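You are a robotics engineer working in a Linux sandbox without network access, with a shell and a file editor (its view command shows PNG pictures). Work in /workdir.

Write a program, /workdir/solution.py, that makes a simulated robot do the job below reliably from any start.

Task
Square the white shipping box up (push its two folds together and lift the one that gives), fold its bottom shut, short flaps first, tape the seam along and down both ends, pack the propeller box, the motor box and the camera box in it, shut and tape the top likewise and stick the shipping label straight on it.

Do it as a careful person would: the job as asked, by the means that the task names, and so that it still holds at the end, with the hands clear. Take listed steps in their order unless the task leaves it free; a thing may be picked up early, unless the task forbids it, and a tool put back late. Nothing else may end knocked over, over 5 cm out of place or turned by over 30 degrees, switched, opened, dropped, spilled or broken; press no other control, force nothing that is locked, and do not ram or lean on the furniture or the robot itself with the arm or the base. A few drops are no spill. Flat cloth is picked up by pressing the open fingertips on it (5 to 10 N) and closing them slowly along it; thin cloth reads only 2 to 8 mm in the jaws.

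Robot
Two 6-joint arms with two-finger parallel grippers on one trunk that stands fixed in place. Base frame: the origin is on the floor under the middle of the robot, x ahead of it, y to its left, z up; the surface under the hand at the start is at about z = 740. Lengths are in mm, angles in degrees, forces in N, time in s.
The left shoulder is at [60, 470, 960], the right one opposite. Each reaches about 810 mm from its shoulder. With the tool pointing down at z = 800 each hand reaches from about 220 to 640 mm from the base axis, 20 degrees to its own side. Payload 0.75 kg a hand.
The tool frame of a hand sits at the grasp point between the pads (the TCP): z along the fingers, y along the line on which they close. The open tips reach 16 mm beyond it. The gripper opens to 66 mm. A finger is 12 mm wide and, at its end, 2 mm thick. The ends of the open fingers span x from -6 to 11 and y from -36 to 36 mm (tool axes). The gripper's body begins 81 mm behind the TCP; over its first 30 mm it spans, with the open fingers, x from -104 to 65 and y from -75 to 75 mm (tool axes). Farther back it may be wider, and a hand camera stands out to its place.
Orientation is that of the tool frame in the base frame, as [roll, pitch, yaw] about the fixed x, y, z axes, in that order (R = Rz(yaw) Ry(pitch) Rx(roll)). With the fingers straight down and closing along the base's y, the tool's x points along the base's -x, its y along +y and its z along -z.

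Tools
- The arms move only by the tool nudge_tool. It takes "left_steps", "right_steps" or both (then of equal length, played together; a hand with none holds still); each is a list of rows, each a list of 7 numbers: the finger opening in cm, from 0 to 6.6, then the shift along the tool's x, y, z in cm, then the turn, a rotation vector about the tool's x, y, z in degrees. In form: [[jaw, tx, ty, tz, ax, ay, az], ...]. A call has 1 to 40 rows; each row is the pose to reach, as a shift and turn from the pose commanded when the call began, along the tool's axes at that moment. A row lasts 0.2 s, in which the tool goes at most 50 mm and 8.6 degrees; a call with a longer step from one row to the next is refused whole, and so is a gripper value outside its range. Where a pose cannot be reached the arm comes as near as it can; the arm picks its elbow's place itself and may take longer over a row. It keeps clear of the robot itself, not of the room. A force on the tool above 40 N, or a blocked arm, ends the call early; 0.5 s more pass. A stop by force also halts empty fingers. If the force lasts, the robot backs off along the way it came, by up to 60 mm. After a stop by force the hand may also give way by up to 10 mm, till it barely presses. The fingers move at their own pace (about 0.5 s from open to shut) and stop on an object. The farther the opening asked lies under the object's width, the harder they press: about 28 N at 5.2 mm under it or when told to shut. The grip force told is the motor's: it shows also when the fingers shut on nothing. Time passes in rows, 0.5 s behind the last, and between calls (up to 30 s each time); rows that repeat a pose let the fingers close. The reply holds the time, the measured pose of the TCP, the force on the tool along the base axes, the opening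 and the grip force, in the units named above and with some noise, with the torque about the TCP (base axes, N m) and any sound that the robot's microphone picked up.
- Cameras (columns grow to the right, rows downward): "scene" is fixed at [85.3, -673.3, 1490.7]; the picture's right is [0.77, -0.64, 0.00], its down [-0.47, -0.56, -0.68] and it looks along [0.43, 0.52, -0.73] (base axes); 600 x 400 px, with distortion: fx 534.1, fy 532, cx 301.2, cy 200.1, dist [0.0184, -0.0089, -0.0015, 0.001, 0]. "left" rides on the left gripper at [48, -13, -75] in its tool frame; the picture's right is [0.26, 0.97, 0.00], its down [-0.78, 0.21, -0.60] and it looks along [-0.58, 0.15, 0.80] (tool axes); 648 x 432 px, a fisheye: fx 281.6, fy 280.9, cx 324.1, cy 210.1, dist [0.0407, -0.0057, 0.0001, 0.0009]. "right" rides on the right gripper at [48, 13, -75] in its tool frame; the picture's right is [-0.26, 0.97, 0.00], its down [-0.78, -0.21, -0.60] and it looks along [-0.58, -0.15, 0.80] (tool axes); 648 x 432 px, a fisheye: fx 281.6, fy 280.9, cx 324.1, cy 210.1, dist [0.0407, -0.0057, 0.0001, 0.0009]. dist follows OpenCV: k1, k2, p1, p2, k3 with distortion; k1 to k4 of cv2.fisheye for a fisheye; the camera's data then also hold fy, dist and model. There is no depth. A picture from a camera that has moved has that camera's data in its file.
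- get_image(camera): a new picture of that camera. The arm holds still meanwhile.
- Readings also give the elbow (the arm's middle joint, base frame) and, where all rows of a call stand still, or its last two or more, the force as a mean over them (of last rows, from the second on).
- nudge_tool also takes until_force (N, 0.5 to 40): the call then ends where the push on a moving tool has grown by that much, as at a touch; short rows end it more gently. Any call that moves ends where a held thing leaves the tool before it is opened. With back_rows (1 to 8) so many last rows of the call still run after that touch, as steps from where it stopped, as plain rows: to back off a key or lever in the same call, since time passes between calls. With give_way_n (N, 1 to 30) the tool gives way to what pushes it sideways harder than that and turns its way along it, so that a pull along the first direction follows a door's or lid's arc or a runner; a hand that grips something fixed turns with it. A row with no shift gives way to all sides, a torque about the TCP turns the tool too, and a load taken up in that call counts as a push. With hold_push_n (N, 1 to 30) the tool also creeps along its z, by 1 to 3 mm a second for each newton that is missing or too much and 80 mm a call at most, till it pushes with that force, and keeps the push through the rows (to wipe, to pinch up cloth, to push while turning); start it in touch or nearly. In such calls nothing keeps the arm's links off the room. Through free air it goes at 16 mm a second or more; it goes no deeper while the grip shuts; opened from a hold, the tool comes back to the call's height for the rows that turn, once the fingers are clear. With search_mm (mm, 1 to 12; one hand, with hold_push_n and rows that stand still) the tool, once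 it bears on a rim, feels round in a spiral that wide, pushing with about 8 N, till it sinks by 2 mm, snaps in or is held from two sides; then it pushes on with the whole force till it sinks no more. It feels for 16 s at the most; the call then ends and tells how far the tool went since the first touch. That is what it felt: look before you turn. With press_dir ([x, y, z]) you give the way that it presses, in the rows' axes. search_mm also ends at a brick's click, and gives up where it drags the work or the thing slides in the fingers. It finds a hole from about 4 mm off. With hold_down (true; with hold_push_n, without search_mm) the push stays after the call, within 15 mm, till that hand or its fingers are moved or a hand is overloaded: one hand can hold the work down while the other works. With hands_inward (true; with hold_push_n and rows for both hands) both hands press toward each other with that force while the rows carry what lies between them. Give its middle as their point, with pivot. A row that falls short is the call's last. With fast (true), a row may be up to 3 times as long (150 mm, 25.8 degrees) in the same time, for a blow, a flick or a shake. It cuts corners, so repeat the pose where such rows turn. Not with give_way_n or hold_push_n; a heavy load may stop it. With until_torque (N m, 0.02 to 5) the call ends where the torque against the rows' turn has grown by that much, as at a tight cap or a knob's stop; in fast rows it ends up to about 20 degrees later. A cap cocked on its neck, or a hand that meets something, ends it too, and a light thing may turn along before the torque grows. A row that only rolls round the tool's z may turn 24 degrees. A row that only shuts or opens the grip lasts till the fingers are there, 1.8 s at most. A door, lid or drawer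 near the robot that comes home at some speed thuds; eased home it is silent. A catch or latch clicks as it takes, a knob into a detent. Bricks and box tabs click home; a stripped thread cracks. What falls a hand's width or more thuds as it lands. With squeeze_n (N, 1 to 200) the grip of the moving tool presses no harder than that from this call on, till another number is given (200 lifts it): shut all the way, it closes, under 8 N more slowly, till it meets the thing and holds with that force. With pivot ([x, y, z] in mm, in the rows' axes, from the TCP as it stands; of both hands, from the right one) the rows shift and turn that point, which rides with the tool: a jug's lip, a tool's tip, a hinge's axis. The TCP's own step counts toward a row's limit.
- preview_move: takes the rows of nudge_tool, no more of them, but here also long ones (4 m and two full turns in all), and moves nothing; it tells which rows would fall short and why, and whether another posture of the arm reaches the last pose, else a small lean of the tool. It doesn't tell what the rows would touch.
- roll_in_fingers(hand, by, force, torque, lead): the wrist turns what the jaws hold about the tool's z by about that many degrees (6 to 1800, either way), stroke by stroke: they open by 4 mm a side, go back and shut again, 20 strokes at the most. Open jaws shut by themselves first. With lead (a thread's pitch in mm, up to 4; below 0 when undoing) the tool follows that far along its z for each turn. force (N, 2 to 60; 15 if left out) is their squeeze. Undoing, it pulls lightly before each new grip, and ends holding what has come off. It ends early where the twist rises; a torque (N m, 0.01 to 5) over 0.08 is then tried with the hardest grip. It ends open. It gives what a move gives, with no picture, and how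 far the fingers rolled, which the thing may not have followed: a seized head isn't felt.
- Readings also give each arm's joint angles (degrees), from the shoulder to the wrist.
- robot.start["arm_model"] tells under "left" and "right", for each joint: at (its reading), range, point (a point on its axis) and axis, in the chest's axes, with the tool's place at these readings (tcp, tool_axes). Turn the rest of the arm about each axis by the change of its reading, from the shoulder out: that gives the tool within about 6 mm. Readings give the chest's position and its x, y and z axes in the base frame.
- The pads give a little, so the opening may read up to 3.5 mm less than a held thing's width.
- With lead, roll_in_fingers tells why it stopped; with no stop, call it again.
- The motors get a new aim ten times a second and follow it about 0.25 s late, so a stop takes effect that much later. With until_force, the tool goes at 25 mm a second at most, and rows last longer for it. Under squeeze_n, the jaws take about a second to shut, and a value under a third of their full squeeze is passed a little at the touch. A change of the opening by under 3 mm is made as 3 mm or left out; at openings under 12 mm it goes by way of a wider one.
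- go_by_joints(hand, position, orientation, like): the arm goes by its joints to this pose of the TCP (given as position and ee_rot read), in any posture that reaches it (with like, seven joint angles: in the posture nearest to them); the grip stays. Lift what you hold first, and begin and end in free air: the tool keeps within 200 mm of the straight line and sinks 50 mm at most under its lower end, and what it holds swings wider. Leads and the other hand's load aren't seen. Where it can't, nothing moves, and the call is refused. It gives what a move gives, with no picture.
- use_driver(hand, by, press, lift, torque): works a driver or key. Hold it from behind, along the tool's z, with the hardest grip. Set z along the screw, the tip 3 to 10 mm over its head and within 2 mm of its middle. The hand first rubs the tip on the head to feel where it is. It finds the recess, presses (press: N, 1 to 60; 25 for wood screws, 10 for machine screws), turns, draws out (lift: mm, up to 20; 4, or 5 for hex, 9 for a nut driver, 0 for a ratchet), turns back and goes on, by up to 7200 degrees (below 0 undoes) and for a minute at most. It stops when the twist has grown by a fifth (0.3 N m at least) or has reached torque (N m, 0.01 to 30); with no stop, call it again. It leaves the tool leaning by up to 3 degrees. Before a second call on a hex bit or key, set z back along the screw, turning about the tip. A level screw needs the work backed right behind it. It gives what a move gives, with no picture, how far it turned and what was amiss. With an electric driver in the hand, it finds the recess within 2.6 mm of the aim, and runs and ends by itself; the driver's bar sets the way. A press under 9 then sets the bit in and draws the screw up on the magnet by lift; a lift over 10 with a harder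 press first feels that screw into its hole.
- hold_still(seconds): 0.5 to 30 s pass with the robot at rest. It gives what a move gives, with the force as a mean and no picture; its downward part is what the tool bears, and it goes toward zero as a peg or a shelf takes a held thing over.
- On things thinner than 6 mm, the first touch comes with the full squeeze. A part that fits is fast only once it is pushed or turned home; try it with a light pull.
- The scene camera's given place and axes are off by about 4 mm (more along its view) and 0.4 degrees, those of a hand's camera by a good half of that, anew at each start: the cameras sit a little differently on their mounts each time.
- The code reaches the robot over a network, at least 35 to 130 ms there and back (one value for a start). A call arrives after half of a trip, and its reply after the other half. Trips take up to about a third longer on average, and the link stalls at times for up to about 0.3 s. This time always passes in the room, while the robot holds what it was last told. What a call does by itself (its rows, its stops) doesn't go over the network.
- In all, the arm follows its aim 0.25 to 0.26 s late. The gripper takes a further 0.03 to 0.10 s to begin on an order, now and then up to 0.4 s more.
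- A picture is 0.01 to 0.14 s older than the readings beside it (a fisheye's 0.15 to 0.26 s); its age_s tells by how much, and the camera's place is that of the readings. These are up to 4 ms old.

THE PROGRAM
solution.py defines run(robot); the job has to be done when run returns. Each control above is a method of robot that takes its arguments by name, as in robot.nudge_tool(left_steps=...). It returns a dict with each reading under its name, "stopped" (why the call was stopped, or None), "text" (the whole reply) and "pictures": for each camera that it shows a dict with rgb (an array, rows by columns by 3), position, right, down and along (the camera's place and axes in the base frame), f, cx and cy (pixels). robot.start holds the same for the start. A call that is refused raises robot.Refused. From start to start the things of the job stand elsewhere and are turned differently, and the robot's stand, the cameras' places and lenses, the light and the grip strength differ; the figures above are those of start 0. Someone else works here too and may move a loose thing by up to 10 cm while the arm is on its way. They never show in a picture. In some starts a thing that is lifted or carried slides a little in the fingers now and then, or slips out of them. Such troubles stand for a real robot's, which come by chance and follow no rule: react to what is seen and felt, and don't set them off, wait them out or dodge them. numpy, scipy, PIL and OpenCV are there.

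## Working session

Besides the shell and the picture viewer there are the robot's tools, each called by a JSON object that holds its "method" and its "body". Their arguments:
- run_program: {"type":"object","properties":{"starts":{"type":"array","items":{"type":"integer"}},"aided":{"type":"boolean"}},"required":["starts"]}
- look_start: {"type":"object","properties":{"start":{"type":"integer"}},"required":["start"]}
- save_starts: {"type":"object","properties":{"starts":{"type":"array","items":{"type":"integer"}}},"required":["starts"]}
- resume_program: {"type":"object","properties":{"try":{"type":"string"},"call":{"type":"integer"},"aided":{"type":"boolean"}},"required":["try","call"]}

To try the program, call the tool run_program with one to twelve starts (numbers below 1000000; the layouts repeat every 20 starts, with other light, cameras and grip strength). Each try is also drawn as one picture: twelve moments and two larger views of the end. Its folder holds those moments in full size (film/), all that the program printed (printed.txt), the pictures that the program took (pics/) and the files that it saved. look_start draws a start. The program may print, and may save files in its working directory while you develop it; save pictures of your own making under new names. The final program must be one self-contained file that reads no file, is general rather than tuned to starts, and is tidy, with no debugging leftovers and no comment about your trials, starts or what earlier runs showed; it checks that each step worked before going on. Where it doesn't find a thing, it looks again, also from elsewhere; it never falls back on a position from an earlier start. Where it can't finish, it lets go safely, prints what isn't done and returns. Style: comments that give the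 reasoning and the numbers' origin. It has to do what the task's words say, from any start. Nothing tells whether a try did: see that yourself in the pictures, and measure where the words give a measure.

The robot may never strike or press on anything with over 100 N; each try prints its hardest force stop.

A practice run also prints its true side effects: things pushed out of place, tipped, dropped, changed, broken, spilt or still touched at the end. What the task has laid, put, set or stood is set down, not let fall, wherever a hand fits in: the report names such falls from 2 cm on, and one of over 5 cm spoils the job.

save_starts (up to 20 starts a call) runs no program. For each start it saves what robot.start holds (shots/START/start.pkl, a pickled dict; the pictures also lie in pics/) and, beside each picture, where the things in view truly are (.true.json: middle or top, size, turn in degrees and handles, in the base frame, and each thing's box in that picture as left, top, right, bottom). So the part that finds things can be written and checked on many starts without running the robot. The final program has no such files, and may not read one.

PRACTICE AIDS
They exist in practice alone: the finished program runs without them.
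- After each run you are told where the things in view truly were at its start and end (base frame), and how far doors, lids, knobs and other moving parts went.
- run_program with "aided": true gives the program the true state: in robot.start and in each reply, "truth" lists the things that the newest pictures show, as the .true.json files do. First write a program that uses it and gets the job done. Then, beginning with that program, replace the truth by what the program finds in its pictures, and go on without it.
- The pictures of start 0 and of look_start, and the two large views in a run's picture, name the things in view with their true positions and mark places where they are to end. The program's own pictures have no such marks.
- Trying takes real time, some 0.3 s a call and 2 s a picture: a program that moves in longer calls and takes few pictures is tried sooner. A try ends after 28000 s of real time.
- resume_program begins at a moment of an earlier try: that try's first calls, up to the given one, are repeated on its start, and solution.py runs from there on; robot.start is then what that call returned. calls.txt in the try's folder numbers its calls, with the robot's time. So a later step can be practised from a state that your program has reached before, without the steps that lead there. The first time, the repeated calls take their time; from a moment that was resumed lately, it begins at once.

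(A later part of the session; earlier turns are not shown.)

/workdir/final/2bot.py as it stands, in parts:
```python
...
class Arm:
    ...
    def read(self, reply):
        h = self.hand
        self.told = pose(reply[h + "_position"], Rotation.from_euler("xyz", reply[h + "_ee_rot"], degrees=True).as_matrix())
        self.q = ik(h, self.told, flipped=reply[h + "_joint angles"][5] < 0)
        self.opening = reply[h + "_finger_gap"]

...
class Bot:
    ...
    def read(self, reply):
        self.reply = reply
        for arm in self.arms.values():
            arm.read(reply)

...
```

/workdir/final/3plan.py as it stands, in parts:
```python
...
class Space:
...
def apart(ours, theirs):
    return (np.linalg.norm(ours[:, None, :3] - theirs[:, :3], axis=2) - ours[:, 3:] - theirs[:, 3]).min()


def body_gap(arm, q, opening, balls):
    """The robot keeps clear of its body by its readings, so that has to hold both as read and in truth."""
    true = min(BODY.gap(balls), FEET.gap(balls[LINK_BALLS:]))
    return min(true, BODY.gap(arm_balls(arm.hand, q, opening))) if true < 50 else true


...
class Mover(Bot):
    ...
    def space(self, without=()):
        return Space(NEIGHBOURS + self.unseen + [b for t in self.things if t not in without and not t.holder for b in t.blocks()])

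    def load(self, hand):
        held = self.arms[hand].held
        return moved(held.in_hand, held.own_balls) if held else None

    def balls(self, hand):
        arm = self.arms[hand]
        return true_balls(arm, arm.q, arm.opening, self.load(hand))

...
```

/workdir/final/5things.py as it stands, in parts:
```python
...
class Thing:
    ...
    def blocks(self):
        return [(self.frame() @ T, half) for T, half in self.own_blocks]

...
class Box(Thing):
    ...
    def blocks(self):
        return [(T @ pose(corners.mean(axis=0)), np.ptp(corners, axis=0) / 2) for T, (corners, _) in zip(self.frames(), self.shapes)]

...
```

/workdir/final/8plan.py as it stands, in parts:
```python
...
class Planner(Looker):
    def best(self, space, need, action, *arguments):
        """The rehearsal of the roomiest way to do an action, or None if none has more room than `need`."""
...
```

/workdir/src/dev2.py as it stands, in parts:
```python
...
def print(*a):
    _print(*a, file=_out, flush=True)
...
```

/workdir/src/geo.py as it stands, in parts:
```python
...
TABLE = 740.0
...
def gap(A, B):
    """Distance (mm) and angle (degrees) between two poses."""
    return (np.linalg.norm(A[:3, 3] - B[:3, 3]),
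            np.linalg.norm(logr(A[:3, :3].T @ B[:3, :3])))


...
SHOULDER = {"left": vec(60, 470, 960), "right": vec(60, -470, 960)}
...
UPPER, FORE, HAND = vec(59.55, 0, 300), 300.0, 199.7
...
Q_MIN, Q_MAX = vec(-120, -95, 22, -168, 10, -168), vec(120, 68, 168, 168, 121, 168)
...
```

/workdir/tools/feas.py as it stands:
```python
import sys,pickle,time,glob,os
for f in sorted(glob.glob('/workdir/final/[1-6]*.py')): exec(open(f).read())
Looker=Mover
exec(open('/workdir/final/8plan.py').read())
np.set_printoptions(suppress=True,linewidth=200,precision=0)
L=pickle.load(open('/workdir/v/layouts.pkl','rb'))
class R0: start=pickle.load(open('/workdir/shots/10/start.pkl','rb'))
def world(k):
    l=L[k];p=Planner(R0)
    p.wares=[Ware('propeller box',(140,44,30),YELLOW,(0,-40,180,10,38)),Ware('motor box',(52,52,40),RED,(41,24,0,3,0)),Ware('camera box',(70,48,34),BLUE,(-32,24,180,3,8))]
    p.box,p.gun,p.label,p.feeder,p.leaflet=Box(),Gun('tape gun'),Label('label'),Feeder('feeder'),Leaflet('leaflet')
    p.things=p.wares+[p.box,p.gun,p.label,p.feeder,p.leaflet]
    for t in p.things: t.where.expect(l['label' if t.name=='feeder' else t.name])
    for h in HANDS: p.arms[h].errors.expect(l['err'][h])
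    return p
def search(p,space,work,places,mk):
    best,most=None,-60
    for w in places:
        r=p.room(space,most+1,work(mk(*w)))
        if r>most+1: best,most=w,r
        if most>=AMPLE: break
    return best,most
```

```bash
cd /workdir; cat >> tools/feas.py <<'EOF'
def why(p,without,action,*args):
    """which limit binds"""
    out=[];names=[(t.name,Space(t.blocks())) for t in p.things if t not in without]+[('neigh',Space(NEIGHBOURS)),('body',BODY)]
    def dist(sp,B):
        g=[sp.gap(B[k:k+1]) for k in range(len(B))];k=int(np.argmin(g));return g[k],k
    class W(Rehearsal):
        n=0
        def travel(s,**poses):
            super().travel(**poses);s.n+=1
            for h,T in poses.items():
                q,B=s.q[h],s.balls[h];body=B[:LINK_BALLS+len(HAND_BALLS)]
                out.append((REACH-np.linalg.norm(T[:3,3]-HAND*T[:3,2]-SHOULDER[h]),h[0]+' stretch',s.n))
                m=3*np.minimum(Q_MAX-q,q-Q_MIN);m[2]=3*(Q_MAX-q)[2];out.append((m.min(),h[0]+' q%d=%.0f'%(m.argmin()+1,q[m.argmin()]),s.n))
                for n,sp in names:
                    if sp.gap(B)<30: g,k=dist(sp,B);out.append((g+5,'%s %s b%d'%(h[0],n[:6],k-LINK_BALLS),s.n))
                out.append((5+body_gap(s.arms[h],q,s.jaw[h],B),h[0]+' bodygap',s.n));out.append(((body[:,2]-body[:,3]).min()-TABLE+15,h[0]+' table',s.n))
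            if len(s.balls)==2: out.append((10+apart(*s.balls.values()),'mate',s.n))
        def sweep(s,B):
            for n,sp in names: out.append((sp.gap(B if n!='body' else np.vstack([B[B[:,2]>TABLE+25],[500,0,0,0]])),'sweep '+n[:6],s.n))
    r=W(p.arms,p.space(without),-1e9);action(r,*args);seen=set();res=[]
    for g,t,n in sorted(out):
        key=t.split(' b')[0].split('=')[0] if 'body' not in t else t[:6]
        if key not in seen and len(res)<4: seen.add(key);res.append('%.0f %s @%d'%(g,t,n))
    return '%s %.0f: '%(action.__name__,r.room)+' | '.join(res)+' /%d'%r.n
EOF
cat > /tmp/f1.py <<'EOF'
exec(open('/workdir/tools/feas.py').read())
p=world(30);sp=[p.box,*p.wares];sg=sp+[p.gun]
def show(w,*o):
    b=p.best(p.space(w),-200,*o);print(why(p,w,*b.order),b.order[len(o):])
b=p.box
show(sp,open_up,b);show(sp,stand_up,b.at(382,-182,0,36),None);S=b.at(345,-85,0,47,stance='on flaps')
show(sp,carry,S,S.at(350,-85,0,90),137);B=S.at(333,-70,48,90);show(sp,carry,S.at(350,-85,0,90),B,None)
show(sp,crease,B,26);U=B.at(338,-52,48,90,stance='on bottom');show(sp,flip,B,U)
P=U.at(333,-18,47);show(sp,carry,U,P,None);show(sp,flare,P)
P=P.at(flaps=[0,0,-32,-32]);show(sg,tape,P,p.gun);E=P.at(420,-100,43,flaps=[90]*4);show(sp,shove,P.at(flaps=[90]*4),E)
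show(sp,stick,E,p.label,0);show(sp,slide,b,b.at(360,-200,10));show(sp,slide,b,b.at(380,-170,0))
show([p.gun],pick,p.gun,'right',GUN_GRASP)
EOF
python3 /tmp/f1.py
```

```text
open_up -6: -6 r tape g b7 @3 | 14 l q2=63 @3 | 16 l label b4 @12 | 20 l table @11 /22 ()
stand_up 4: 4 r bodygap @3 | 72 r q3=144 @2 | 95 sweep feeder @10 | 107 l bodygap @1 /10 (1,)
carry 25: 25 l stretch @8 | 31 sweep label @10 | 55 sweep feeder @10 | 57 mate @8 /13 ((20, 0),)
carry 12: 12 l stretch @1 | 14 sweep body @7 | 46 l q5=106 @1 | 54 r stretch @10 /10 ((0, 0),)
crease 18: 18 l stretch @11 | 37 l q5=109 @11 | 44 mate @6 | 63 r stretch @1 /11 ((12, 12),)
flip 7: 5 sweep body @19 | 7 l label b6 @26 | 9 r bodygap @26 | 10 l feeder b6 @26 /28 (50, -30)
carry 53: 14 sweep body @6 | 53 r stretch @9 | 53 sweep feeder @6 | 54 sweep label @6 /9 ((0, 0),)
flare 41: 14 sweep body @7 | 41 r bodygap @7 | 43 sweep label @7 | 44 sweep feeder @7 /10 ((12, 12),)
tape -14: 5 l q5=12 @17 | 8 r q5=13 @11 | 13 r body b25 @35 | 18 r stretch @36 /44 (55, 0)
shove -9: -9 l bodygap @1 | 13 l q5=14 @10 | 44 sweep body @7 | 48 sweep label @7 /10 (90, 50, -30)
stick 17: 17 r stretch @1 | 20 l q5=17 @7 | 38 l q4=155 @2 | 46 mate @1 /28 (0,)
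slide -18: -18 l q2=74 @5 | -7 l bodygap @5 | -4 l q6=-169 @6 | 3 l stretch @5 /7 (-85, (0, 0), (-1, 1))
slide 10: 10 l q2=65 @3 | 20 l stretch @3 | 26 r q5=19 @3 | 32 l bodygap @4 /6 (-85, (0, 0), (-1, 1))
pick 17: 17 r bodygap @4 | 41 r q5=24 @5 | 59 r table @4 | 107 l bodygap @1 /6 ()
```

```bash
cd /workdir; python3 -c "
import pickle
s=pickle.load(open('shots/10/start.pkl','rb'))
m=s['arm_model']
print(m.keys())
print(m['left'])
" | cut -c1-1800; grep -n "Q_MIN" src/geo.py | head
```

```text
dict_keys(['left', 'right'])
{'at': [60.83, 19.52, 0.0, 62.86, -0.03, 98.33, 60.74], 'range': [[-175.0, 175.0], [-104.0, 70.0], [0.0, 0.0], [2.0, 178.0], [-175.0, 175.0], [-105.0, 126.0], [-175.0, 175.0]], 'point': [[60.0, 470.0, -48.1], [60.0, 470.0, 0.0], [60.0, 470.0, 0.0], [136.2, 333.5, 262.9], [232.8, 160.4, 289.4], [281.1, 73.8, 302.7], [280.5, 75.0, 197.9]], 'axis': [[0.0, 0.0, -1.0], [0.8732, 0.4873, 0.0], [0.0, 0.0, 0.0], [0.8732, 0.4873, 0.0], [-0.483, 0.8655, -0.1327], [0.8732, 0.4874, 0.0006], [0.0055, -0.011, 0.9999]], 'slides': [False, False, False, False, False, False, False], 'tcp': [280.1, 76.0, 102.9], 'tool_axes': [[-1.0, 0.0007, 0.0047], [0.0008, 0.9999, 0.011], [-0.0047, 0.011, -0.9999]]}
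80:Q_MIN, Q_MAX = vec(-120, -95, 22, -168, 10, -168), vec(120, 68, 168, 168, 121, 168)
```

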